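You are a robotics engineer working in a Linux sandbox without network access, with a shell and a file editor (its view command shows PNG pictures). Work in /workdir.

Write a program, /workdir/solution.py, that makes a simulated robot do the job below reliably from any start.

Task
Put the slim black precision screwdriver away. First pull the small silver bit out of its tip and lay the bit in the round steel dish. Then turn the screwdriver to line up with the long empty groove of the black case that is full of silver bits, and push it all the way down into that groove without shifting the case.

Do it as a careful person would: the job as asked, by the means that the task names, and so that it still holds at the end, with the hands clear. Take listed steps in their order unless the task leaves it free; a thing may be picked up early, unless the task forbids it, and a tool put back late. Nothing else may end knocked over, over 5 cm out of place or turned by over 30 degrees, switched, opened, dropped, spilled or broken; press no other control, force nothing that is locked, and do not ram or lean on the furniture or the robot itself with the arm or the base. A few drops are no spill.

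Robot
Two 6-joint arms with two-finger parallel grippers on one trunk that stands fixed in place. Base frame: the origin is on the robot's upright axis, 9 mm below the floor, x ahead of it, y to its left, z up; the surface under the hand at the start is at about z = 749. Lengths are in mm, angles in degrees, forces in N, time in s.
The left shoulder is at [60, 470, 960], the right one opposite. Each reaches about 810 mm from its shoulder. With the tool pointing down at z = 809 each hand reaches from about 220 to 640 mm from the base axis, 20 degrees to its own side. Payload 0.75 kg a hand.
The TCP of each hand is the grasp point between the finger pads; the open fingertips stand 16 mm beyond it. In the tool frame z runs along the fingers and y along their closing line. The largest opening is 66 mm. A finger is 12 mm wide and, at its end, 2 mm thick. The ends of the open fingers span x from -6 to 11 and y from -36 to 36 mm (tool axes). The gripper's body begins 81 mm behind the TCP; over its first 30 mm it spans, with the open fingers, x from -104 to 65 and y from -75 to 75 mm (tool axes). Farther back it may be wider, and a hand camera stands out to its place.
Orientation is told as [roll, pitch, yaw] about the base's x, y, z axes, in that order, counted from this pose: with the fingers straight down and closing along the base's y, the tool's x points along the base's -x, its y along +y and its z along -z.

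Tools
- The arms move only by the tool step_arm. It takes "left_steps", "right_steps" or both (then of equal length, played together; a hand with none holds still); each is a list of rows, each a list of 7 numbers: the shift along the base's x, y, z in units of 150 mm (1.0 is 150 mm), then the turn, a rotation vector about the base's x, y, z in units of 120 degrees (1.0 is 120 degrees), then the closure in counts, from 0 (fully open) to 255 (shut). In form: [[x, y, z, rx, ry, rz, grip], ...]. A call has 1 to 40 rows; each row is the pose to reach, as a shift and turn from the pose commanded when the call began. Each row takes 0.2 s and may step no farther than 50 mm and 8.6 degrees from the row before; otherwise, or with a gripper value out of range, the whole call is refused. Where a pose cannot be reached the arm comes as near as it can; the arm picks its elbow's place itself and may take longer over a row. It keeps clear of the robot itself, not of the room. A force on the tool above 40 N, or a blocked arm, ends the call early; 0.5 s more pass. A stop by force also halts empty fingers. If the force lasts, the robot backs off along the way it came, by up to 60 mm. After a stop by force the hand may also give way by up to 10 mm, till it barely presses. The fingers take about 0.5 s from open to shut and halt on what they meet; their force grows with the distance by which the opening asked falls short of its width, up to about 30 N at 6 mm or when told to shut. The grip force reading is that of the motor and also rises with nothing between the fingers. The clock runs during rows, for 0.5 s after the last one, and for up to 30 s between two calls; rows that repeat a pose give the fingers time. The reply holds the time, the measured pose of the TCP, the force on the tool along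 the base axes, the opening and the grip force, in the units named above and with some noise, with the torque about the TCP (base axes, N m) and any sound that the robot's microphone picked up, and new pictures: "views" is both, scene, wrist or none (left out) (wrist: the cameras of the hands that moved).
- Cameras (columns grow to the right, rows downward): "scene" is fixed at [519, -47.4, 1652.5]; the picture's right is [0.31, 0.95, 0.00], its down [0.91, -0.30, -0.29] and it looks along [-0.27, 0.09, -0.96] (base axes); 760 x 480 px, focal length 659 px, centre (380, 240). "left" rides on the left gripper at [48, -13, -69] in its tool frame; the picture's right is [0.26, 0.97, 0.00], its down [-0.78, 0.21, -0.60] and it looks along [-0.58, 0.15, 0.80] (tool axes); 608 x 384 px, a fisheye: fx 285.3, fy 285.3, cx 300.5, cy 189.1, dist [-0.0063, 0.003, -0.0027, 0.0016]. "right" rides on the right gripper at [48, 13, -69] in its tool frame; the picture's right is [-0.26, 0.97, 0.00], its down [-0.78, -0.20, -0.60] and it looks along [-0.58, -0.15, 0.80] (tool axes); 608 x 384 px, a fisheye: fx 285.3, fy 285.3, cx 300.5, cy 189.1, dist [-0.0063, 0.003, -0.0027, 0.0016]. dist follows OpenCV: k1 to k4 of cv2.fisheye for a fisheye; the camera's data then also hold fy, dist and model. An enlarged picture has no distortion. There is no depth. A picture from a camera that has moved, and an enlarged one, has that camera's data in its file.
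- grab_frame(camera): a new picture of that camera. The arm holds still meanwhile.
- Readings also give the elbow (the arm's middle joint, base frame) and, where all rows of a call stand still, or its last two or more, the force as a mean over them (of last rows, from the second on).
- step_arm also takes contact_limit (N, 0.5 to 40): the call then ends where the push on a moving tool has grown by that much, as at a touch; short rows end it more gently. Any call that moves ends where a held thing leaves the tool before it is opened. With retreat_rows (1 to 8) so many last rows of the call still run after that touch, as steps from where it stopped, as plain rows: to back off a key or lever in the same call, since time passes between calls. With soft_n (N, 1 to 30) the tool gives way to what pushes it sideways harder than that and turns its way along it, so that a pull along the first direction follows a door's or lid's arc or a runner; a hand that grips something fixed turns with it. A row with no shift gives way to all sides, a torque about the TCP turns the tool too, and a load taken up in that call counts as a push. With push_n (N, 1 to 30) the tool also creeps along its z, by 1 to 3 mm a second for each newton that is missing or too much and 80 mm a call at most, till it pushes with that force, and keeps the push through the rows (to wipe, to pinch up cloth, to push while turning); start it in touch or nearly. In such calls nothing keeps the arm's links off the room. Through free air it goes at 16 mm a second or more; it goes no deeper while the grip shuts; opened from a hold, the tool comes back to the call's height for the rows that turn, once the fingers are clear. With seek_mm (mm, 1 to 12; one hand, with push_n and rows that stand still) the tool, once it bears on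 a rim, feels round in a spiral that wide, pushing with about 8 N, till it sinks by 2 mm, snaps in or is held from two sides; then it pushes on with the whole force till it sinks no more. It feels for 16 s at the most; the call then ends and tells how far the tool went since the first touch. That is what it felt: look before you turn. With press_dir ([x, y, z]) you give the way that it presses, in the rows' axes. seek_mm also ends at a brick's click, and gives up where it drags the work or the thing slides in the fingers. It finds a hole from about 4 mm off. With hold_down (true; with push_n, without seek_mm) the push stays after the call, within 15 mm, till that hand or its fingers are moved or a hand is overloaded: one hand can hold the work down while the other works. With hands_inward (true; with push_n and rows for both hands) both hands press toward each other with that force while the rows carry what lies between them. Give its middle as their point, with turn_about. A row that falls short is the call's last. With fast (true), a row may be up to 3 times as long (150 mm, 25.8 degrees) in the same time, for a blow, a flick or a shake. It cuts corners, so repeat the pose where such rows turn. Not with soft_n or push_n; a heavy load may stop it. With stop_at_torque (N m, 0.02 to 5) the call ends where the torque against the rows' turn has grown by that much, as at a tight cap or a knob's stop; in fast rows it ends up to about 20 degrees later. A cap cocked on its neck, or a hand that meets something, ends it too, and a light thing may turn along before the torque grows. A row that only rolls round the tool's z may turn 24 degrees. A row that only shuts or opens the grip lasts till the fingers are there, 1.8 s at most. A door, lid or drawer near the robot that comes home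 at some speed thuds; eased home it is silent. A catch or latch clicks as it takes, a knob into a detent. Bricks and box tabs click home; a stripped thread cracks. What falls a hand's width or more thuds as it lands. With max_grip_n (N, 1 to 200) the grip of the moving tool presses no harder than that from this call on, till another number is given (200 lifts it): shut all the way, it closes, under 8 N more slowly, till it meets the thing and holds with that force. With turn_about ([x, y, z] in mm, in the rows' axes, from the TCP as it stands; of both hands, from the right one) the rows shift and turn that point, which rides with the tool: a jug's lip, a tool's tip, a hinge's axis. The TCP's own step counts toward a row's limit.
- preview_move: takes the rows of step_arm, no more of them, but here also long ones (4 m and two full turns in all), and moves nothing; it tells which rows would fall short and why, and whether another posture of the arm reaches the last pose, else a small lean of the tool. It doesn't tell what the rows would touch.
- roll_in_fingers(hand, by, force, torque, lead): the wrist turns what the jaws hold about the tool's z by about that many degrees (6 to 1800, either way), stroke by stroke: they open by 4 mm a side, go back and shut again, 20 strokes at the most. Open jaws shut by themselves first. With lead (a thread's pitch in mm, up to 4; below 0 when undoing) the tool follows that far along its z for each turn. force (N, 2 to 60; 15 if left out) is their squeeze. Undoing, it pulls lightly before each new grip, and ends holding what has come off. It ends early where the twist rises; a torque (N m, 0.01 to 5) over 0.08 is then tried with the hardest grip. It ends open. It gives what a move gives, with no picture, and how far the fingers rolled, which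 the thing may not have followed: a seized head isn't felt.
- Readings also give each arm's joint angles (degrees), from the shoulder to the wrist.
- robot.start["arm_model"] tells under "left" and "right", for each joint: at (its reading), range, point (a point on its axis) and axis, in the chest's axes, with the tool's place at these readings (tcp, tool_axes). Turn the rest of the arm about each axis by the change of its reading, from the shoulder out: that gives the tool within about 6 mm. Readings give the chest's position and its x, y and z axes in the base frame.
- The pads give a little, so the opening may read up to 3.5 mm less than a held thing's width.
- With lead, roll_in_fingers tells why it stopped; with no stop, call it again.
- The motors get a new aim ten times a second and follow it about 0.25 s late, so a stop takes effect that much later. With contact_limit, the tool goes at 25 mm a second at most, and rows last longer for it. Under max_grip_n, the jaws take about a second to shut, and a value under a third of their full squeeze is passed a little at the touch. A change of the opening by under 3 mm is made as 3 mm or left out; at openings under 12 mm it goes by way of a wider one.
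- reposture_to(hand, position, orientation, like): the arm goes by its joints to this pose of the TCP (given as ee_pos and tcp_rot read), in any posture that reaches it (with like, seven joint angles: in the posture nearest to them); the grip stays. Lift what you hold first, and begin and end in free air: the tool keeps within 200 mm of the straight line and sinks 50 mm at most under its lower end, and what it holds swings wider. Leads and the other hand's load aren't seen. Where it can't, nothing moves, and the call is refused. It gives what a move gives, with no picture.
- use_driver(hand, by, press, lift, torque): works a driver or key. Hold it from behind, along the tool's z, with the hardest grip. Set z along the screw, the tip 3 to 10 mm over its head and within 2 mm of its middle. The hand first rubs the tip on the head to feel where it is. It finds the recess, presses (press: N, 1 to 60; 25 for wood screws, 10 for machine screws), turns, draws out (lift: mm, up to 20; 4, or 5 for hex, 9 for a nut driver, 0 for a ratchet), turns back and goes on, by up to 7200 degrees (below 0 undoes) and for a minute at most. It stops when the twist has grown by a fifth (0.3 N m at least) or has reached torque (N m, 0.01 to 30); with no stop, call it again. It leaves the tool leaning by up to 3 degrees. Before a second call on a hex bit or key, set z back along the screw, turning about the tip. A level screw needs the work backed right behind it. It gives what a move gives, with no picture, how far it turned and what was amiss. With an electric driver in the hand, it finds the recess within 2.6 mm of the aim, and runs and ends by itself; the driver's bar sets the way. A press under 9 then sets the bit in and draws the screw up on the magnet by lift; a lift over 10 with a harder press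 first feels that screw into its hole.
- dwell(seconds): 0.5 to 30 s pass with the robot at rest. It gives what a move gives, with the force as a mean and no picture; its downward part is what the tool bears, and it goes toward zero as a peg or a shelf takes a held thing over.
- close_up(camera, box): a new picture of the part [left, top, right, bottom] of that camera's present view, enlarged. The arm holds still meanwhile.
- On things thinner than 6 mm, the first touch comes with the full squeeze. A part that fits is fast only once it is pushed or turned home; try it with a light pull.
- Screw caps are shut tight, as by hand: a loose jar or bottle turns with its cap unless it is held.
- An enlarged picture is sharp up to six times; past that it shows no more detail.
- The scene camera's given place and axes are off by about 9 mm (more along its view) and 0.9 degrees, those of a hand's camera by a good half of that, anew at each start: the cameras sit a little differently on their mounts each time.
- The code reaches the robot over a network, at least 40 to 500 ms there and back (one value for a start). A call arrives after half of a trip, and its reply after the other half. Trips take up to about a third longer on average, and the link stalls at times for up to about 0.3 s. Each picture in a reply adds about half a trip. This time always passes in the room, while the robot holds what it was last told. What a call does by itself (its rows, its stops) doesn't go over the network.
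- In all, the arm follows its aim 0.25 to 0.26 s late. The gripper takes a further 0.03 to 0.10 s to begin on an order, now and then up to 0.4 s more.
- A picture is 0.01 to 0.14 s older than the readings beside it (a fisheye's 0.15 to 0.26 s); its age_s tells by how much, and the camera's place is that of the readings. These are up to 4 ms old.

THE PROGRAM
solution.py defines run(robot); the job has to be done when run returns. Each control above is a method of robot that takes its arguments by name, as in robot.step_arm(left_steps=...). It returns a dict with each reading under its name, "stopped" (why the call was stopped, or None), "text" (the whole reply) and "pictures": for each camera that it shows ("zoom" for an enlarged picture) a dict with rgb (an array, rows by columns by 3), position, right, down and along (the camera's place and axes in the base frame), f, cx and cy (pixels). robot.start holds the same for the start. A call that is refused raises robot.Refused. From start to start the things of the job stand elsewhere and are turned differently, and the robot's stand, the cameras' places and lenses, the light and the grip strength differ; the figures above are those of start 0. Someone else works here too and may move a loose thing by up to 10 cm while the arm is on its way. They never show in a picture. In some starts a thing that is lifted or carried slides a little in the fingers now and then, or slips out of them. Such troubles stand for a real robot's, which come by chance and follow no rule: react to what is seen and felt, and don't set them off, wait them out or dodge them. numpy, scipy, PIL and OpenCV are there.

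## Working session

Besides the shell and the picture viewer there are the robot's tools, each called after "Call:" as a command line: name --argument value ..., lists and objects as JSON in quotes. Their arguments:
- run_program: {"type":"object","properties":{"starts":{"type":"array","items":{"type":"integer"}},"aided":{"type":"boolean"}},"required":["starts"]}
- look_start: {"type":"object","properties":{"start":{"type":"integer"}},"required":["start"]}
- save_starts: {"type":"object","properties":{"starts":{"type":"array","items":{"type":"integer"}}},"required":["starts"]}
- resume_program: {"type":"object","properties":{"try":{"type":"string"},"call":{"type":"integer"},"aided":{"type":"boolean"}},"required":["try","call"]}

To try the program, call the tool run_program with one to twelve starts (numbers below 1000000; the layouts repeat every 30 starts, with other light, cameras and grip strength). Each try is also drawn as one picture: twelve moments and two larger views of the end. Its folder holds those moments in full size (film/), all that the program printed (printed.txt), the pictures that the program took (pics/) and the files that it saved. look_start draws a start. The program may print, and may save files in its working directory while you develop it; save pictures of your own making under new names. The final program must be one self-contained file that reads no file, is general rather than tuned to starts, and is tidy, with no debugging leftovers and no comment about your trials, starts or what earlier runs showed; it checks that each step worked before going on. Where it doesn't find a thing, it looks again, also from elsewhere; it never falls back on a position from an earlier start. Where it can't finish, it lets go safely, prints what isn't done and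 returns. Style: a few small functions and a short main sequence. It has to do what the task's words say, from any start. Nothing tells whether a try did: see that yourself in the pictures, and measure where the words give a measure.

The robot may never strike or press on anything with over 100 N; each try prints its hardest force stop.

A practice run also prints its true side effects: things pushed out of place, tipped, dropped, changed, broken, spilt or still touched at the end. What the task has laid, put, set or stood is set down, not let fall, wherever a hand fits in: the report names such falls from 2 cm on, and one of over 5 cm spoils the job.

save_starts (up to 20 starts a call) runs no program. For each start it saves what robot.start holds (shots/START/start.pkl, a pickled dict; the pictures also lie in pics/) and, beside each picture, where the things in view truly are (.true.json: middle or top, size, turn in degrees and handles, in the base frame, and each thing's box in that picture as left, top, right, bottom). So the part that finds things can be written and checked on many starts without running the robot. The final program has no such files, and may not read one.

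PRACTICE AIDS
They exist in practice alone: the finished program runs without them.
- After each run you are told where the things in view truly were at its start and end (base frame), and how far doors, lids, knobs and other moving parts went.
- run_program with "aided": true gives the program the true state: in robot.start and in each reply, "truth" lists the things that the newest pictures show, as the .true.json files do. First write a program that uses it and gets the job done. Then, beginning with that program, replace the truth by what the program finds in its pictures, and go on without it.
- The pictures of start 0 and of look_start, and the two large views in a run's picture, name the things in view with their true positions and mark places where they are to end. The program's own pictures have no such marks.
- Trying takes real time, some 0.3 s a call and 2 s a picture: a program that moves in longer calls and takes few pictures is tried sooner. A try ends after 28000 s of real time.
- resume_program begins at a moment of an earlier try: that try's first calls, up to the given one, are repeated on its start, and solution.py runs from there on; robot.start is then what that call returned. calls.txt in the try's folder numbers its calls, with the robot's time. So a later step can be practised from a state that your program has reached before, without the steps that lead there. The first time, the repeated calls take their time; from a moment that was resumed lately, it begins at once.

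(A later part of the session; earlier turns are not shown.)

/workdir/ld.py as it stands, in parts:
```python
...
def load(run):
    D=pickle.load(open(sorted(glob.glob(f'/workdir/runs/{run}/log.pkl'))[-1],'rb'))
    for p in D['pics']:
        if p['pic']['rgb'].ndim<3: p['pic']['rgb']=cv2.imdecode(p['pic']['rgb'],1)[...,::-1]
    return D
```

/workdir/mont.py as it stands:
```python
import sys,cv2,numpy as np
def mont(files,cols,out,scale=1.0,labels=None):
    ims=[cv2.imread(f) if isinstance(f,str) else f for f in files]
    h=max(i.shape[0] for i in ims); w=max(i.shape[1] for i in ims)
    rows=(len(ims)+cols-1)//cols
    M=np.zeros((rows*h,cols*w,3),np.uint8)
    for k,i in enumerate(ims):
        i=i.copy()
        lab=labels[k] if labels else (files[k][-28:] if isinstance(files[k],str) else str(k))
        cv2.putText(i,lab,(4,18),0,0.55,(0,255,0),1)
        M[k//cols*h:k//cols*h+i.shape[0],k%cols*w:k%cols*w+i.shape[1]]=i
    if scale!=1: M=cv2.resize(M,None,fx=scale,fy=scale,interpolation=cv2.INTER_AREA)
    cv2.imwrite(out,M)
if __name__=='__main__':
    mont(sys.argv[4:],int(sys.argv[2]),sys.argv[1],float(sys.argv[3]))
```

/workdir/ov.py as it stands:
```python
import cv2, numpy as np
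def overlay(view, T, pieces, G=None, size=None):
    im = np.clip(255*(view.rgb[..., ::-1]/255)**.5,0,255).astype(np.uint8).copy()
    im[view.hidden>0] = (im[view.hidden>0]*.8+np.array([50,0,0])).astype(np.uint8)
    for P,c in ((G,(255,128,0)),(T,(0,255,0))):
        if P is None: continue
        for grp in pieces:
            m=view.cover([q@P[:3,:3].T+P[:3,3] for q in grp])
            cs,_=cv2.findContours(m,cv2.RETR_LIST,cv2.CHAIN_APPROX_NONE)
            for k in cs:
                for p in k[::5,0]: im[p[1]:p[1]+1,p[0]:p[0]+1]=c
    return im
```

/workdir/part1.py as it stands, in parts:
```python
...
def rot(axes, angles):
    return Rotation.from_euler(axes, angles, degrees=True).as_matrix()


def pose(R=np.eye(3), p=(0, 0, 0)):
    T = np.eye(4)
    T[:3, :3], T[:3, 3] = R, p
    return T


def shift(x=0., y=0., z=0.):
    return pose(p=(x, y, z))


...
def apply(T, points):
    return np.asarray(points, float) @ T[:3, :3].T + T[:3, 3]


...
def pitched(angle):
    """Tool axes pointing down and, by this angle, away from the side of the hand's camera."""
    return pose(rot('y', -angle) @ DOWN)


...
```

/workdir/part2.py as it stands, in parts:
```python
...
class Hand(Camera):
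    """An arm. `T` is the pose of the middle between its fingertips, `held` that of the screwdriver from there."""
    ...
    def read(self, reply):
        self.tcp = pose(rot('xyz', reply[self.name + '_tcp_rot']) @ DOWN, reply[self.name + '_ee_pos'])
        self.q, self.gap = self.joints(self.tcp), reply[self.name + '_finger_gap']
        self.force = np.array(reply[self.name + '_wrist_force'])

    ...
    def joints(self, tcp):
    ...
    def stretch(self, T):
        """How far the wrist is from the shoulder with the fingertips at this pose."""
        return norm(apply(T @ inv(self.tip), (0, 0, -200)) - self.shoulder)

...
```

```bash
cd /workdir && cat x1.py && echo ------- && cat t15.py && echo ------- && cat ld.py sh2.py lg.py refit.py; ls runs
```

```text
def run(robot):
    scene, left, right = Camera(robot, 'scene'), Hand(robot, 'left'), Hand(robot, 'right')
    left.tip, right.tip = shift(5.8, -3.3, 8.4), shift(6.3, -.4, 16.5)
    right.closure, right.held = 255, inv(grasp(-8, 25))
    left.grip(14)
    left.move(left.T @ shift(z=-70))
    park(left)
    measure_hold(right)
    case = pose(rot('z', -10), (421, -67, 742))
    seat = shift(GROOVE_X, 0, 26) @ pose(rot('z', 90))
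    for offset, doubt in (((-60, -10, 90), 12), ((-15, -5, 30), 8), ((-2, 0, 12), 4)):
        right.settle(case @ seat @ shift(*offset) @ inv(right.held), 1.5)
        case = track(right, CASE, case, doubt)
    right.settle(case @ seat @ shift(-2, 0, 9) @ inv(right.held), 1)
    bit_truth(robot)
    right.touch_down(case @ seat @ shift(-2, 0, 6) @ inv(right.held), 30)
    case = track(right, CASE, case, 3)
    note('over groove', (inv(case) @ right.T @ right.held)[:3, 3], (inv(case) @ right.T)[:3, 3])
    bit_truth(robot)
    right.grip(17)
    right.held = None
    bit_truth(robot)
    right.move(moved(right.T, 40 * UP))
    case = track(right, CASE, case, 8)
    bit_truth(robot)
    right.grip(0)
    push = seat @ pitched(15)
    case = approach(right, CASE, case, push, (25, 12))
    right.touch_down(moved(case @ push, 6 * UP), 30)
    start = right.T
    for depth in (8, 12, 16, 20):
        right.move(moved(start, -depth * UP), 4, touching=True)
        case = track(right, CASE, case, 3)
        note('press', depth, (inv(case) @ right.T)[:3, 3], right.force)
        bit_truth(robot)
        if right.force[2] > 28:
            break
    right.move(right.T @ shift(z=-70))
    track(right, CASE, case, 8)
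    park(right)
    close_view(scene, CASE, case, 25)
-------
import sys
exec(open('part1.py').read())
from ld import load
np.set_printoptions(precision=1,suppress=True,linewidth=170)
Ds={r:load(r) for r in ('023_start2','022_start2')}
def mk(mode):
  def fit_case(view, guess, doubt):
    top = Part(CASE_TOP, without_glints(colourfulness(view), 7), .035)
    box = Part(CASE.shape, without_glints(view.light, 5 * view.scale(guess[:3, 3])), .025)
    groove = Part(GROOVE, cv2.GaussianBlur(view.rgb.mean(2), (0, 0), 1.2), .008)
    T, shares = fit(view, fit(view, guess, [top], doubt)[0], {0:[box, groove],1:[top,groove],2:[top,box,groove]}[mode], doubt, .8, rough=False)
    return T, shares
  return fit_case
GROOVE = slab(7.5, 61, 5, [CASE_HEIGHT], -35.9)
CASE_TOP = slab(52.8, 65, 7, [CASE_HEIGHT-.8,CASE_HEIGHT-.3])
for mode in (0,1,2):
    fit_case=mk(mode); print(mode)
    for r,ns in (('023_start2',(4,5,6,7,8)),('022_start2',(6,8,10))):
      D=Ds[r]
      for n in ns:
        v=View(D['pics'][n]['pic']); e=[e for e in D['log'] if e.get('n')==n][0]; v.hidden=np.unpackbits(e['hidden'])[:v.hidden.size].reshape(v.hidden.shape)
        T,q=fit_thing(v,CASE,e['guess'],max(e['doubt'],6))
        print(' ',n,(q*100).round(),apply(T,(-35.8,0,20)),apply(inv(e['T'])@T,(-35.8,0,20)),turn_between(np.eye(4),T))
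-------
import pickle,cv2,glob
def load(run):
    D=pickle.load(open(sorted(glob.glob(f'/workdir/runs/{run}/log.pkl'))[-1],'rb'))
    for p in D['pics']:
        if p['pic']['rgb'].ndim<3: p['pic']['rgb']=cv2.imdecode(p['pic']['rgb'],1)[...,::-1]
    return D
# python3 sh2.py RUN cols scale n n n ...   (pictures by number, with the best fit drawn)
import sys,pickle,glob
exec(open('part1.py').read())
from ld import load
from ov import overlay
from mont import mont
ims=[];lab=[];D=None
for a in sys.argv[3:]:
    if '_' in a: run=a; D=load(a.replace('_','_start') if 'start' not in a else a); continue
    for n in (range(int(a.split('-')[0]),int(a.split('-')[1])+1) if '-' in a else [int(a)]):
        if n>=len(D['pics']): continue
        v=View(D['pics'][n]['pic']); F=[e for e in D['log'] if e.get('n')==n]
        if F:
            e=max(F,key=lambda e:e['q']); v.hidden=np.unpackbits(e['hidden'])[:v.hidden.size].reshape(v.hidden.shape)
            th={'screwdriver':[DRIVER.shape],'front':[DRIVER.shape],'case':[CASE.shape,GROOVE,CASE_TOP],'dish':[DISH.shape]}.get(e['thing'],[])
            ims.append(overlay(v,e['T'],th)); lab.append('%s #%d q%.2f'%(run[-3:],n,e['q']))
        else: ims.append(overlay(v,None,[])); lab.append('%s #%d'%(run[-3:],n))
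S=int(float(sys.argv[2]))
out=[]
for i in ims:
    k=S/max(i.shape[:2]); out.append(cv2.resize(i,None,fx=k,fy=k,interpolation=cv2.INTER_AREA))
mont(out,int(sys.argv[1]),'v/a.png',1,lab)
import sys,pickle,numpy as np
np.set_printoptions(precision=1,suppress=True,linewidth=170)
D=pickle.load(open(f'runs/{sys.argv[1].replace("_","_start")}/log.pkl','rb')); a,b=int(sys.argv[2]),int(sys.argv[3])
for e in D['log']:
    if 'call' in e and a<=e['call']<=b and 'left_ee_pos' in e['r']:
        r=e['r']; S=[s for s in('left','right') if s+'_steps' in e['kw']] or ['left','right']
        for s in S: print(e['call'],s[0],r['time_s'],len(e['kw'].get(s+'_steps',[])),np.array(e['kw'].get(s+'_steps',[[0]*7])[-1][:3])*150,r[s+'_ee_pos'],r[s+'_tcp_rot'],'F',r[s+'_wrist_force'],r[s+'_finger_gap'],r[s+'_grip_force'],[l for l in r['text'].split('\n') if 'sound' in l or 'hear' in l])
# python3 refit.py RUN n n-n ... : refits logged pictures with the present part1
import sys,pickle,time
exec(open('part1.py').read())
from ld import load
from ov import overlay
from mont import mont
np.set_printoptions(precision=1,suppress=True,linewidth=170)
ims=[];lab=[]
for a in sys.argv[1:]:
    if '_' in a: run=a; D=load(a.replace('_','_start') if 'start' not in a else a); continue
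    front=a.endswith('f'); a=a.rstrip('f')
    for n in (range(int(a.split('-')[0]),int(a.split('-')[1])+1) if '-' in a else [int(a)]):
        F=[e for e in D['log'] if e.get('n')==n]
        if not F: continue
        v=View(D['pics'][n]['pic']); e=max(F,key=lambda e:e['q']); v.hidden=np.unpackbits(e['hidden'])[:v.hidden.size].reshape(v.hidden.shape)
        th=FRONT if front else {'screwdriver':DRIVER,'front':FRONT,'case':CASE,'dish':DISH}[e['thing']]; t0=time.time()
        T,q=fit_thing(v,th,e['guess'],e['doubt']) if np.isscalar(e['doubt']) else fit_driver(v,e['guess'],(6,.8,2,1,4,1))
        print(run,n,th.name[:5],'q %.2f -> %.2f'%(e['q'],q),T[:3,3],(T-e['T'])[:3,3],turn_between(np.eye(4),upright(T) if 0 else T),'%.2fs'%(time.time()-t0))
        ims.append(cv2.resize(overlay(v,T,[CASE.shape,GROOVE] if th is CASE else [DRIVER.shape if th is FRONT else th.shape]),(440,440*v.rgb.shape[0]//v.rgb.shape[1]),interpolation=cv2.INTER_AREA)); lab.append('%s #%d q%.2f'%(run[-3:],n,q))
mont(ims[:12],4,'v/a.png',1,lab)
003_start0
004_start0
004_start1
005_start0
006_start0
007_start1
007_start2
008_start3
009_start1
010_start1
011_start1
012_start1
012_start3
013_start1
014_start1
015_start1
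016_start0
016_start2
016_start4
017_start0
018_start0
019_start0
020_start0
021_start2
022_start2
023_start2
```

```bash
cd /workdir && ls runs/023_start2 runs/023_start2/pics | head -60; cat runs/023_start2/printed.txt; python3 sh2.py 4 440 023_2 3-14
```

```text
runs/023_start2:
calls.txt
film
film.png
log.pkl
pics
printed.txt
solution.py

runs/023_start2/pics:
141_scene.json
141_scene.png
142_left.json
142_left.png
143_right.json
143_right.png
149_zoom.json
149_zoom.png
152_zoom.json
152_zoom.png
155_zoom.json
155_zoom.png
159_zoom.json
159_zoom.png
164_right.json
164_right.png
170_zoom.json
170_zoom.png
171_right.json
171_right.png
173_right.json
173_right.png
175_zoom.json
175_zoom.png
176_right.json
176_right.png
177_zoom.json
177_zoom.png
178_zoom.json
178_zoom.png
179_zoom.json
179_zoom.png
   #3 in hand
[5] held q 0.92 11.3 [-4.9 -0.4 -5. ] [-1.1 -0.1 -0.2]
   #4 case d12 q0.77 [415.5 -75.3 734. ] [-5.5 -8.3 -8. ] [-2.4  1.8  1.9]
   #5 case d8 q0.90 [419.9 -74.  735.1] [4.4 1.3 1.1] [-0.5 -0.3 -0.1]
   #6 case d4 q0.82 [421.  -74.4 734.7] [ 1.1 -0.4 -0.4] [-0.5  0.1  0.1]
[19] [('precision', [386.0, -60.0, 771.0], -7.0, 92), ('bit case ', [386.0, -60.0, 749.0], 170.0, None)]
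[20]    down 0 -2.0 0.85 [-6.  -7.9  4.6]
[21]    down 3 -2.5 1.35 [-1.6 -0.4  4.9]
[22]    down 6 -0.6 3.75 [-11.2 -11.5   7.6]
[23]    down 9 -0.09 6.66 [-5.7 -3.1 10.4]
   #7 case d3 q0.78 [420.9 -73.3 732.7] [-0.1  1.1 -2. ] [-0.3  1.3  0.2]
[24] over groove [-35.4  -0.5  31.1] [-34.8  -5.2  26. ]
[25] [('precision', [388.0, -58.0, 766.0], -9.0, 91), ('bit case ', [386.0, -60.0, 749.0], 170.0, None)]
[27] [('precision', [384.0, -57.0, 755.0], 81.0, 91), ('bit case ', [383.0, -60.0, 749.0], 170.0, None)]
   #8 case d8 q0.60 [416.  -75.5 729.7] [-4.9 -2.2 -2.9] [ 0.4  2.2 -0.5]
Traceback (most recent call last):
  File "solution.py", line 764, in run
    try: _run(_Robot(robot))
         ~~~~^^^^^^^^^^^^^^^
  File "solution.py", line 703, in run
    case = track(right, CASE, case, 8)
  File "solution.py", line 547, in track
    raise Trouble(f'the {hand.name} hand lost sight of the {thing.name}')
<run_path>.Trouble: the right hand lost sight of the case
```

View /workdir/v/a.png

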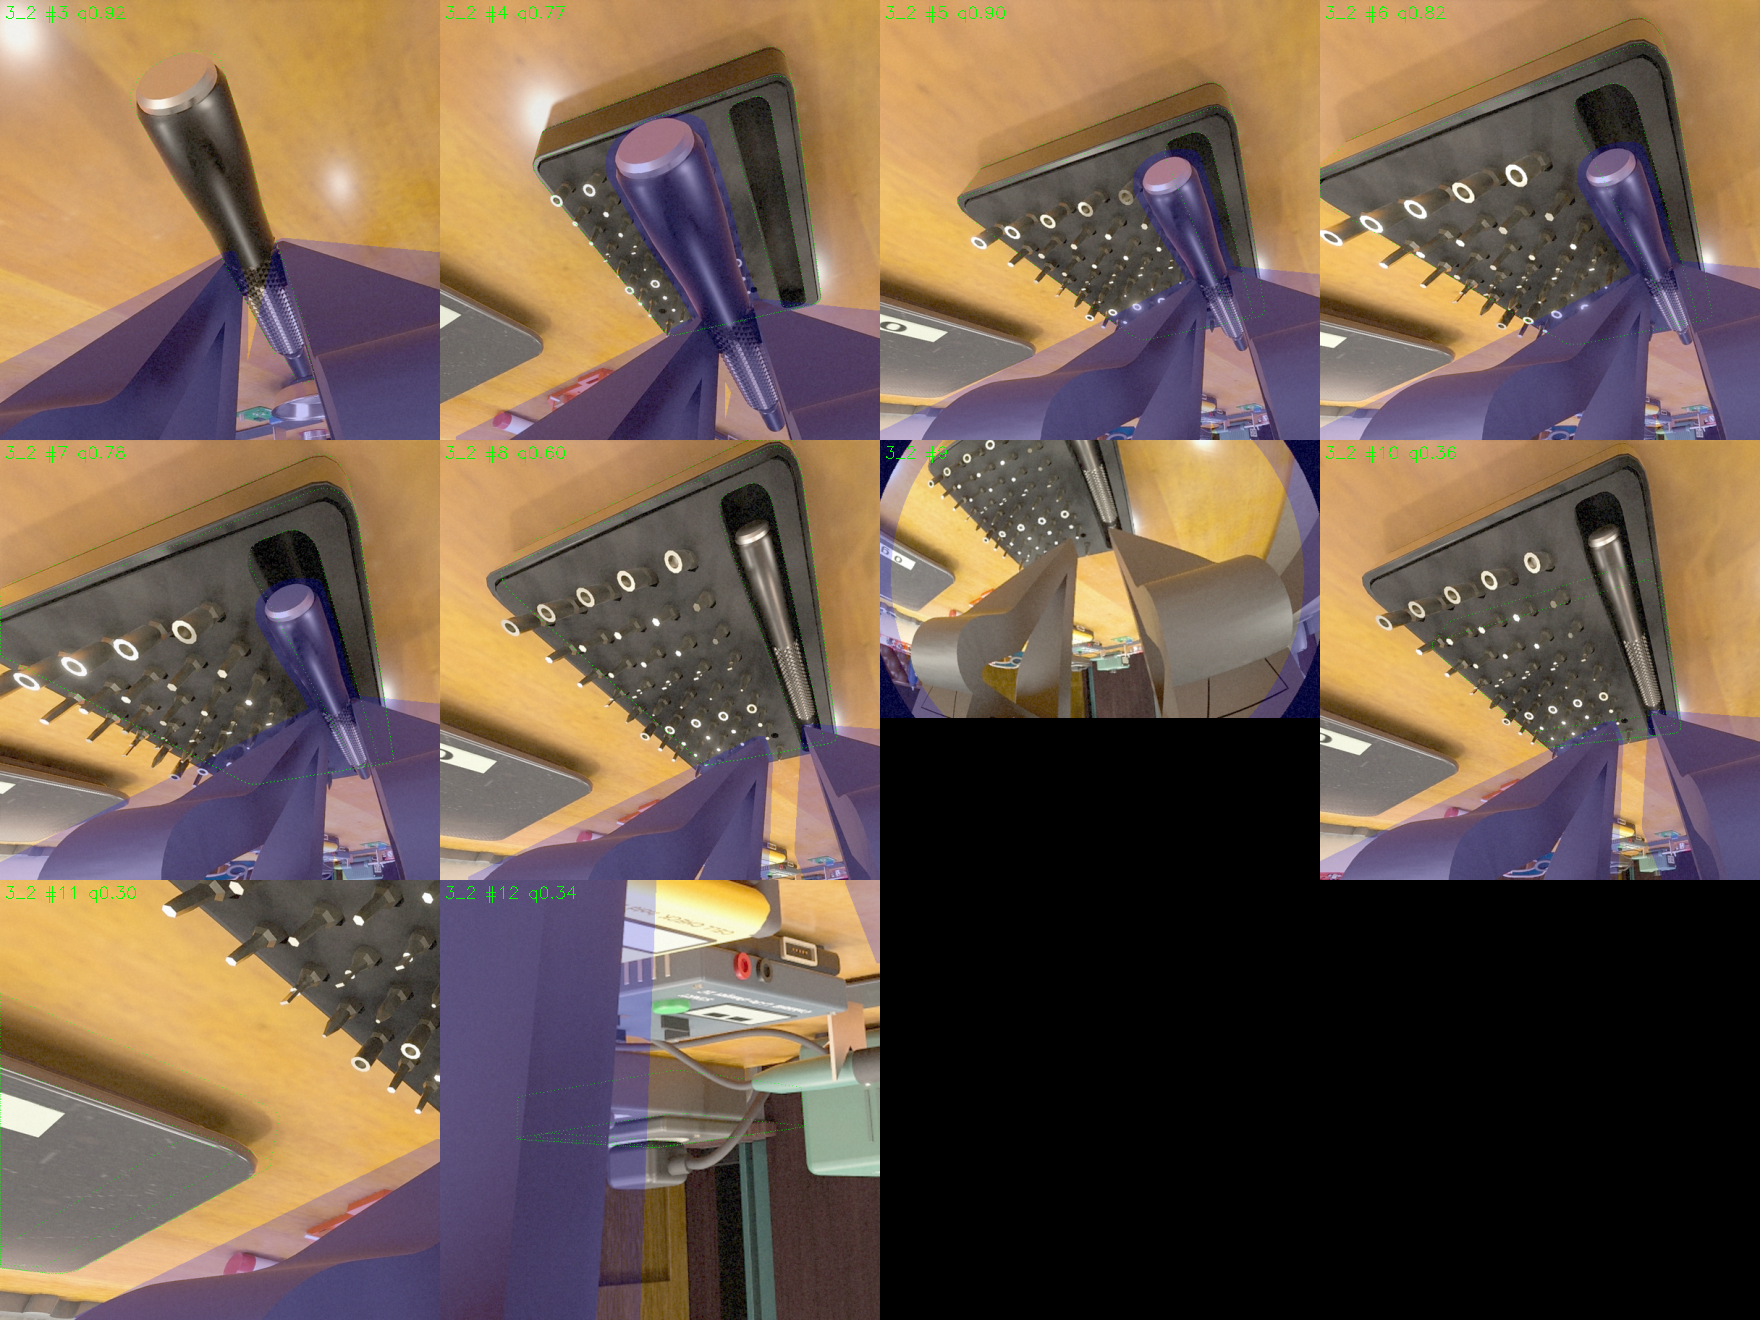

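View /workdir/start0/pics/000_scene.png

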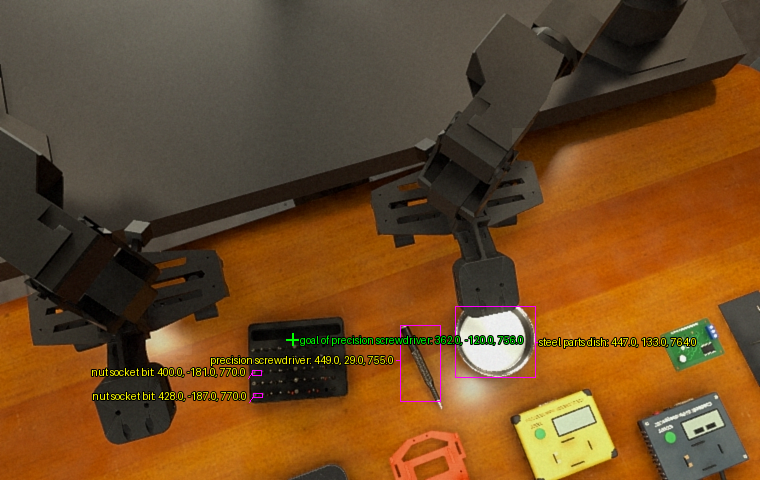

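```bash
cd /workdir && python3 - <<'E'
import pickle
D=pickle.load(open('runs/023_start2/log.pkl','rb'))
for e in D['log']:
    if 'call' in e and e['call'] in (27,):
        for t in e['r'].get('truth',[]):
            if 'bit case' in t['name'] or 'precision' in t['name'] or 'dish' in t['name']: print(t)
E
python3 - <<'E'
import json,glob
for f in sorted(glob.glob('/workdir/shots/2/pics/*scene.true.json'))+sorted(glob.glob('/workdir/shots/2/*scene.true.json')):
    d=json.load(open(f))
    for t in (d if isinstance(d,list) else d.get('things',d)):
        if any(k in str(t) for k in ('case','precision','dish')): print(t)
E
tail -45 runs/023_start2/calls.txt | cut -c1-100
```

```text
{'name': 'precision screwdriver', 'centre': [384.0, -57.0, 755.0], 'size': [13.0, 13.0, 108.0], 'yaw': 81.0, 'tilt': 91, 'foot_top_z': [748.0, 763.0]}
{'name': 'steel parts dish', 'centre': [420.0, 387.0, 757.0], 'size': [107.0, 104.0, 30.0], 'yaw': 12.0, 'tilt': 0, 'foot_top_z': [742.0, 772.0]}
{'name': 'bit case groove', 'top': [383.0, -60.0, 749.0], 'size': [16.0, 120.0], 'yaw': 170.0}
{'name': 'bit case', 'centre': [419.0, -67.0, 752.0], 'size': [106.0, 130.0, 20.0], 'yaw': 170.0, 'tilt': 0, 'foot_top_z': [742.0, 762.0]}
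{'name': 'precision screwdriver', 'centre': [467.0, 92.0, 748.0], 'size': [13.0, 13.0, 108.0], 'yaw': 10.0, 'tilt': 91, 'foot_top_z': [741.0, 756.0], 'box': [296, 232, 353, 241]}
{'name': 'steel parts dish', 'centre': [420.0, 387.0, 757.0], 'size': [107.0, 104.0, 30.0], 'yaw': 12.0, 'tilt': 0, 'foot_top_z': [742.0, 772.0], 'box': [280, 367, 340, 429]}
{'name': 'bit case groove', 'top': [386.0, -60.0, 749.0], 'size': [16.0, 120.0], 'yaw': 170.0}
{'name': 'bit case', 'centre': [421.0, -67.0, 752.0], 'size': [106.0, 130.0, 20.0], 'yaw': 170.0, 'tilt': 0, 'foot_top_z': [742.0, 762.0], 'box': [329, 122, 403, 203]}
105 159.7 s close_up
106 162.0 s step_arm
107 163.4 s step_arm
108 164.8 s step_arm
109 166.2 s step_arm
110 167.5 s step_arm
111 168.9 s step_arm
112 170.6 s step_arm
113 171.9 s dwell
114 172.1 s grab_frame
115 172.5 s grab_frame
116 172.9 s grab_frame
117 175.2 s step_arm
118 177.0 s step_arm
119 179.2 s step_arm
120 184.8 s step_arm
121 185.0 s close_up
122 188.0 s step_arm
123 189.4 s step_arm
124 189.7 s close_up
125 191.9 s step_arm
126 193.3 s step_arm
127 193.5 s close_up
128 195.2 s step_arm
129 196.5 s step_arm
130 196.8 s close_up
131 198.4 s step_arm
132 199.7 s step_arm
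133 201.1 s step_arm
134 202.5 s step_arm
135 202.7 s grab_frame
136 204.2 s step_arm
137 205.6 s step_arm
138 207.0 s step_arm
139 208.3 s step_arm
140 208.6 s close_up
141 209.1 s grab_frame
142 211.2 s step_arm
143 211.5 s grab_frame
144 213.2 s step_arm
145 213.4 s close_up
146 214.0 s grab_frame
147 215.0 s close_up
148 216.1 s close_up
149 216.9 s close_up
```

```bash
cd /workdir && for r in 015_start1 016_start0 016_start2 017_start0 018_start0 019_start0 020_start0 021_start2; do echo == $r; grep -v '^   #' runs/$r/printed.txt | tail -7 | cut -c1-170; python3 -c "
from ld import load
print(len(load('$r')['pics']))"; done
```

```text
== 015_start1
  File "solution.py", line 563, in park
    hand.move(pose(DOWN, (240, -510 * hand.sign, TABLE + 200)), 45)
    ~~~~~~~~~^^^^^^^^^^^^^^^^^^^^^^^^^^^^^^^^^^^^^^^^^^^^^^^^^^^^^^
  File "solution.py", line 469, in move
    raise Trouble(f'the {self.name} arm was stopped: {stopped}')
<run_path>.Trouble: the left arm was stopped: stopped in row 6 (left hand): the held thing left the tool; the commanded pose is now the measured one

38
== 016_start0
  File "solution.py", line 628, in run
    pick_up(right, driver, hold)
    ~~~~~~~^^^^^^^^^^^^^^^^^^^^^
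  File "solution.py", line 589, in pick_up
    raise Trouble('no pick')
<run_path>.Trouble: no pick

30
== 016_start2
  File "solution.py", line 488, in touch_down
    self.move(moved(goal, -depth * UP), 8, touching=True)
    ~~~~~~~~~^^^^^^^^^^^^^^^^^^^^^^^^^^^^^^^^^^^^^^^^^^^^
  File "solution.py", line 469, in move
    raise Trouble(f'the {self.name} arm was stopped: {stopped}')
<run_path>.Trouble: the left arm was stopped: stopped in row 3 (left hand): the held thing left the tool; the commanded pose is now the measured one

46
== 017_start0
[9] [([442.0, 23.0, 755.0], 5.0, 91)]
[10] 53.0 [432.9, 22.9, 797.8] [-1.8, -21.8, 9.2] [-3.0, -6.5, -4.3] 0.0 21.7
[11] [([442.0, 23.0, 755.0], 5.0, 91)]
[12] 54.1 [431.2, 20.2, 797.7] [-2.7, -21.2, 9.5] [-1.8, -4.1, -7.3] 0.0 21.8
[13] [([442.0, 23.0, 755.0], 5.0, 91)]
[14] 55.2 [431.1, 19.8, 804.5] [-2.9, -21.0, 9.6] [-1.4, -1.7, -9.6] 0.0 21.4
[15] [([442.0, 23.0, 755.0], 5.0, 91)]
8
== 018_start0
[147] RESULT 4 25 kept 11.3 [ 5.6  0.  -4.2]
[173] RESULT -8 12 kept 11.3 [-7.5 -0.2 -6.7]
[198] RESULT -30 25 kept 11.9 [-26.2  -0.7  -6. ]
[222] RESULT -8 25 kept 11.3 [-6.8 -0.4 -6. ]
[246] RESULT 4 25 kept 11.3 [ 3.  -0.3 -5.2]
[275] RESULT -8 12 kept 11.3 [-5.1 -0.1 -5.4]
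[299] RESULT -30 25 kept 11.9 [-25.6   0.   -5.3]
91
== 019_start0
  File "solution.py", line 703, in run
    hand.move(hand.T @ shift(z=-60))
    ~~~~~~~~~^^^^^^^^^^^^^^^^^^^^^^^
  File "solution.py", line 458, in move
    raise Trouble(f'the {self.name} hand does not reach far enough')
<run_path>.Trouble: the right hand does not reach far enough

21
== 020_start0
[21] RESULT left [442.7  30.7 758.2] -8 25 kept 11.3 [-7.6  0.9 -6.2]
[48] RESULT left [365.2  17.7 751.2] -8 25 the left hand lost sight of the screwdriver
[69] RESULT left [341.9  14.8 809.9] -30 25 the left arm was stopped: stopped in row 5 (left hand): the held thing left the tool; the 
[91] RESULT right [359.3  26.8 758.2] -8 25 kept 11.3 [-6.3 -0.2 -5.3]
[118] RESULT right [371.4  23.1 757.6] -30 25 kept 11.9 [-32.7   1.2  -1.6]
[147] RESULT right [369.7  22.8 758.8] -8 12 kept 11.3 [-7.2 -0.3 -7. ]
[174] RESULT right [369.9  21.  758.4] -8 25 kept 11.3 [-6.  -0.4 -5.5]
68
== 021_start2
    try: _run(_Robot(robot))
         ~~~~^^^^^^^^^^^^^^^
  File "solution.py", line 694, in run
    right.settle(case @ seat @ shift(*offset) @ inv(right.held), 2)
                 ~~~~~^~~~~~
ValueError: matmul: Input operand 0 does not have enough dimensions (has 0, gufunc core with signature (n?,k),(k,m?)->(n?,m?) requires 1)

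9
```

```bash
cd /workdir && python3 sh2.py 4 400 016_2 36-41 44-45 021_2 3-6
```

```text
(no output)
```

View /workdir/v/a.png

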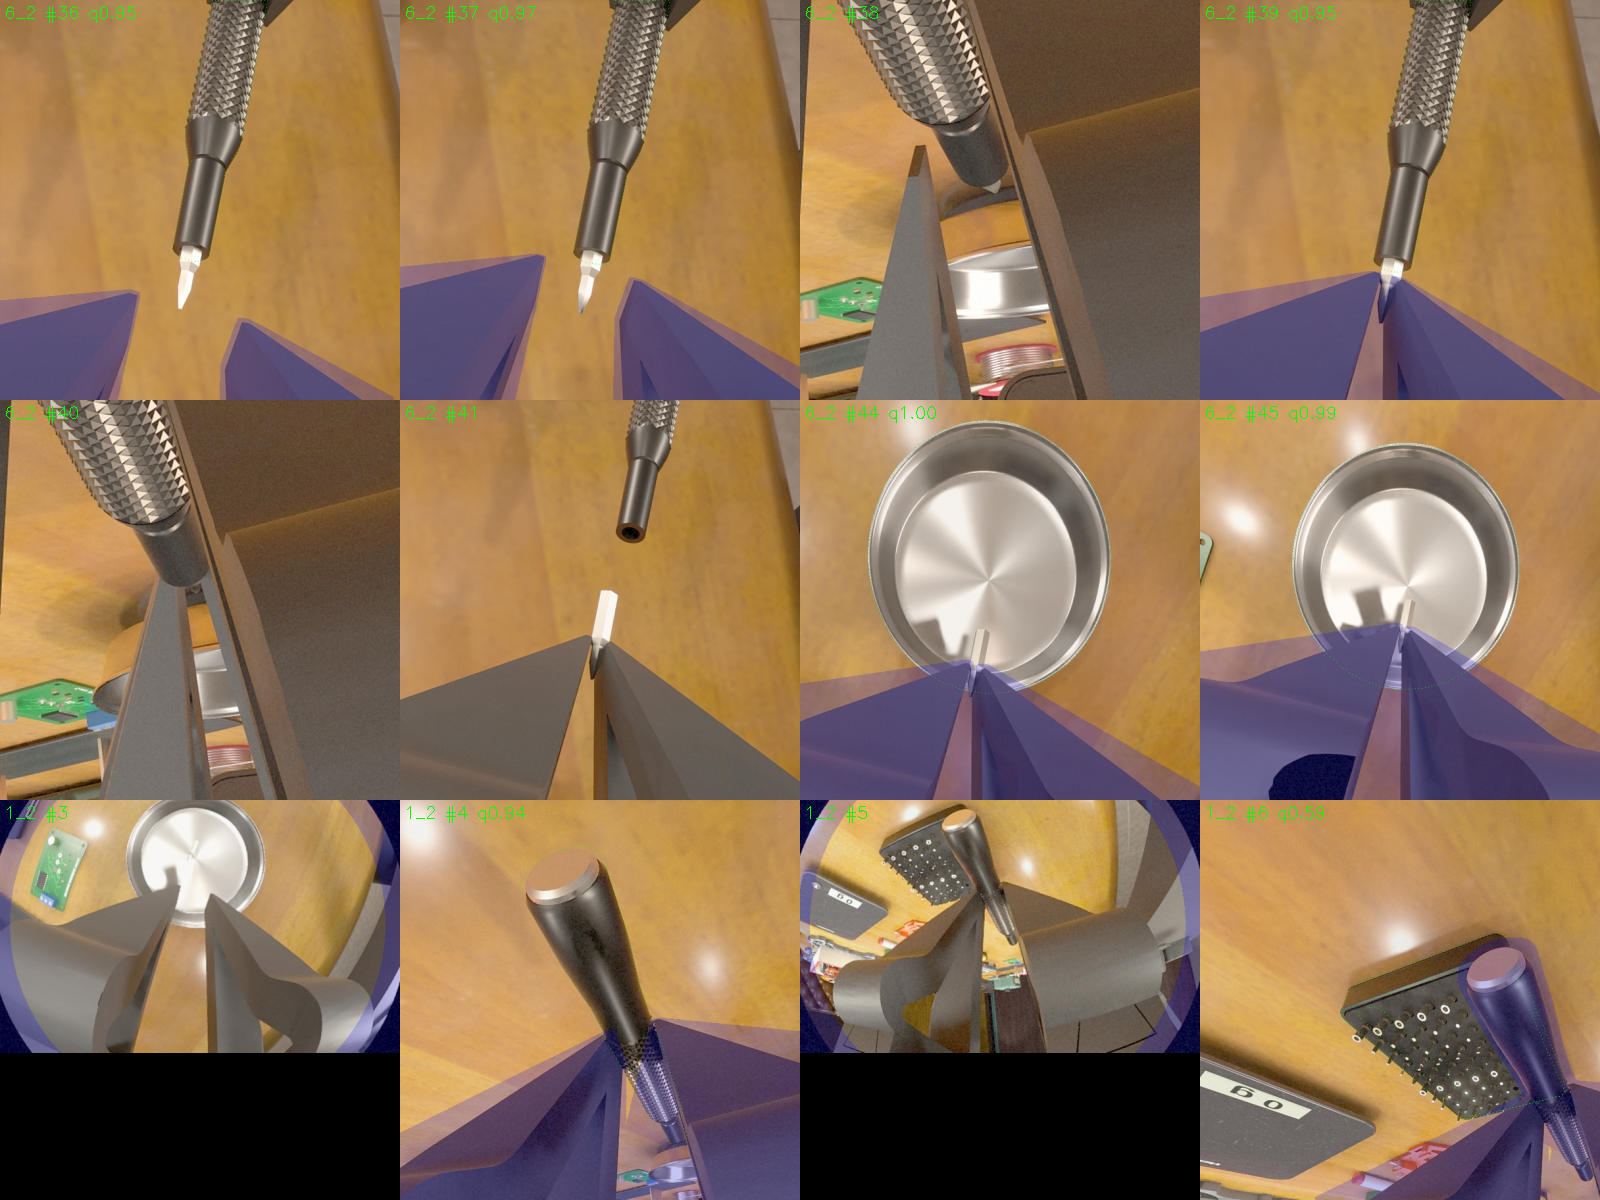

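```bash
cd /workdir && cat > t16.py <<'E'
import json,glob,pickle
exec(open('part1.py').read()); exec(open('part2.py').read())
np.set_printoptions(precision=0,suppress=True,linewidth=170)
class R: pass
def things(s):
    out={}
    for f in glob.glob(f'shots/{s}/**/*.true.json',recursive=True):
        d=json.load(open(f))
        for t in (d if isinstance(d,list) else d.get('things',d)):
            if 'centre' in t: out[(t['name'],tuple(t['centre']))]=t
    return list(out.values())
g=np.array([(x,y,z) for x in np.linspace(-104,65,12) for y in np.linspace(-75,75,11) for z in (-97,-112,-127)])
def clear(T,ts,skip=()):
    P=apply(T,g); best=(999,'')
    for t in ts:
        if any(k in t['name'] for k in skip) or 'foot_top_z' not in t: continue
        lo,hi=t['foot_top_z']; s=t['size']
        sx,sy=(s[0],s[1]) if abs(t.get('tilt') or 0)<20 else (max(s),max(s))
        Q=apply(inv(pose(rot('z',t.get('yaw',0)),(*t['centre'][:2],(lo+hi)/2))),P)
        d=norm(np.maximum(abs(Q)-np.array([sx,sy,hi-lo])/2,0),axis=1).min()
        best=min(best,(round(d),t['name'][:9]))
    return best
def grasp(p): return shift(-8,0,5*np.sin(np.radians(p))-6)@pitched(p)
for s in range(30):
    r=R(); r.start=pickle.load(open(f'shots/{s}/start.pkl','rb')); L,Rr=Hand(r,'left'),Hand(r,'right')
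    ts=things(s); get=lambda n:[t for t in ts if t['name']==n]
    try: d,c,di=get('precision screwdriver')[0],get('bit case')[0],get('steel parts dish')[0]
    except IndexError: print(s,'missing'); continue
    z=c['foot_top_z'][0]
    D=pose(rot('z',d['yaw']),d['centre']); C=pose(rot('z',c['yaw']-180),(*c['centre'][:2],z))
    az=np.degrees(np.arctan2(di['centre'][1]-470,di['centre'][0]-60))
    P=[pose(rot('z',az+a),(*di['centre'][:2],z+14))@pitched(-30) for a in (120,150)]
    S=C@shift(-35.8,0,26)@pose(rot('z',90))@grasp(25); U=C@shift(-35.8,0,19)@pitched(0)
    print(s,'pick R/L',np.array([Rr.stretch(D@grasp(25)),L.stretch(D@grasp(25))]),clear(D@grasp(25),ts),'dish',di['centre'][:2],round(L.stretch(P[0])),L.joints(P[0]@inv(L.tip))[3:],[clear(p,ts) for p in P],'seat',round(Rr.stretch(S)),clear(S,ts)[0],'push',round(Rr.stretch(U)))
E
python3 t16.py
```

```text
0 missing
1 missing
2 pick R/L [627. 502.] (43, 'bit case') dish [420.0, 387.0] 329 [57. 36. 54.] [(55, 'steel par'), (47, 'steel par')] seat 438 66 push 523
3 missing
4 missing
5 pick R/L [557. 565.] (40, 'steel par') dish [430.0, 117.0] 467 [42. 45. 79.] [(53, 'steel par'), (47, 'steel par')] seat 355 66 push 444
6 missing
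7 missing
8 missing
9 missing
10 missing
11 missing
12 missing
13 missing
14 missing
15 missing
16 missing
17 missing
18 missing
19 missing
20 pick R/L [550. 605.] (43, 'bit case') dish [463.0, 153.0] 469 [42. 46. 79.] [(47, 'steel par'), (55, 'steel par')] seat 358 66 push 443
21 missing
22 missing
23 missing
24 pick R/L [604. 497.] (43, 'bit case') dish [296.0, 285.0] 263 [64. 33. 41.] [(47, 'steel par'), (50, 'steel par')] seat 400 66 push 490
25 missing
26 missing
27 pick R/L [615. 594.] (43, 'bit case') dish [531.0, 288.0] 461 [42. 45. 79.] [(46, 'steel par'), (52, 'steel par')] seat 427 75 push 511
28 missing
29 pick R/L [578. 536.] (43, 'bit case') dish [442.0, 161.0] 448 [43. 44. 76.] [(52, 'steel par'), (46, 'steel par')] seat 373 66 push 463
```

```bash
cd /workdir && python3 - <<'E'
s=open('t16.py').read()
s=s[:s.index("    try: d,c,di")]+'''    out=[s]
    for d in get('precision screwdriver')[:1]:
        D=pose(rot('z',d['yaw']),d['centre']); out+=['pick',np.array([Rr.stretch(D@grasp(25)),L.stretch(D@grasp(25)),min(Rr.stretch(D@grasp(35)),L.stretch(D@grasp(35)))]),clear(D@grasp(25),ts)[0]]
    for di in get('steel parts dish')[:1]:
        az=np.degrees(np.arctan2(di['centre'][1]-470,di['centre'][0]-60)); P=pose(rot('z',az+120),(*di['centre'][:2],di['foot_top_z'][0]+14))@pitched(-30)
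        out+=['dish',np.array(di['centre'][:2]),round(L.stretch(P)),L.joints(P@inv(L.tip))[1:],clear(P,ts)]
    print(*out)
'''
exec(s)
E
```

```text
0 pick [567. 538. 526.] 47 dish [447. 133.] 469 [41. 90. 41. 47. 80.] (56, 'steel par')
1 pick [570. 567. 552.] 68 dish [342. 250.] 318 [ 25. 128.  59.  35.  51.] (53, 'steel par')
2 pick [627. 502. 489.] 43 dish [420. 387.] 329 [ 25. 125.  57.  36.  54.] (55, 'steel par')
3 pick [598. 570. 556.] 64 dish [357. 233.] 340 [ 29. 123.  58.  35.  54.] (54, 'steel par')
4 pick [537. 578. 520.] 68 dish [404. 241.] 371 [ 29. 116.  51.  38.  63.] (57, 'steel par')
5 pick [557. 565. 541.] 40 dish [430. 117.] 467 [42. 90. 42. 45. 79.] (53, 'steel par')
6 pick [615. 536. 518.] 48 dish [389. 215.] 375 [ 31. 115.  52.  38.  62.] (52, 'steel par')
7 pick [580. 541. 525.] 68 dish [454. 287.] 392 [ 31. 111.  49.  40.  67.] (49, 'steel par')
8 pick [550. 561. 535.] 47 dish [373. 168.] 393 [ 33. 111.  50.  39.  66.] (51, 'steel par')
9 pick [588. 542. 526.] 68 dish [467. 279.] 407 [ 35. 107.  49.  39.  67.] (55, 'steel par')
10 pick [554. 589. 535.] 50 dish [383. 155.] 408 [ 34. 107.  48.  40.  69.] (51, 'steel par')
11 pick [569. 529. 514.] 62 dish [381. 211.] 371 [ 29. 116.  51.  38.  63.] (51, 'steel par')
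12 pick [579. 577. 560.] 68 dish [386. 207.] 377 [ 30. 114.  50.  39.  65.] (49, 'steel par')
13 pick [576. 591. 558.] 47 dish [477. 118.] 501 [46. 80. 38. 50. 85.] (53, 'steel par')
14 pick [630. 571. 552.] 47 dish [400. 321.] 332 [ 27. 125.  58.  35.  53.] (52, 'steel par')
15 pick [580. 621. 560.] 68 dish [516. 227.] 472 [43. 89. 41. 46. 80.] (52, 'steel par')
16 pick [636. 466. 451.] 68 dish [354. 344.] 283 [ 22. 136.  64.  33.  43.] (53, 'steel par')
17 pick [645. 506. 490.] 66 dish [425. 291.] 365 [ 28. 117.  52.  38.  63.] (54, 'steel par')
18 pick [690. 489. 473.] 64 dish [494. 367.] 404 [ 35. 108.  49.  39.  67.] (48, 'steel par')
19 pick [657. 466. 453.] 38 dish [269. 215.] 292 [ 23. 134.  63.  33.  44.] (51, 'steel par')
20 pick [550. 605. 531.] 43 dish [463. 153.] 469 [42. 90. 42. 46. 79.] (47, 'steel par')
21 pick [570. 560. 543.] 51 dish [363. 187.] 373 [ 29. 115.  51.  39.  64.] (53, 'steel par')
22 pick [591. 511. 494.] 68 dish [267. 247.] 267 [ 19. 139.  63.  34.  42.] (46, 'steel par')
23 pick [647. 477. 463.] 47 dish [461. 325.] 385 [ 32. 112.  51.  38.  64.] (50, 'steel par')
24 pick [604. 497. 483.] 43 dish [296. 285.] 263 [ 19. 140.  64.  33.  41.] (47, 'steel par')
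25 pick [551. 617. 531.] 67 dish [372. 215.] 361 [ 28. 118.  52.  38.  62.] (51, 'steel par')
26 pick [634. 507. 494.] 67 dish [393. 336.] 319 [ 24. 128.  58.  35.  53.] (48, 'steel par')
27 pick [615. 594. 575.] 43 dish [531. 288.] 461 [41. 92. 42. 45. 79.] (46, 'steel par')
28 pick [662. 537. 519.] 68 dish [382. 365.] 301 [ 24. 132.  62.  34.  46.] (56, 'steel par')
29 pick [578. 536. 520.] 43 dish [442. 161.] 448 [39. 96. 43. 44. 76.] (52, 'steel par')
```

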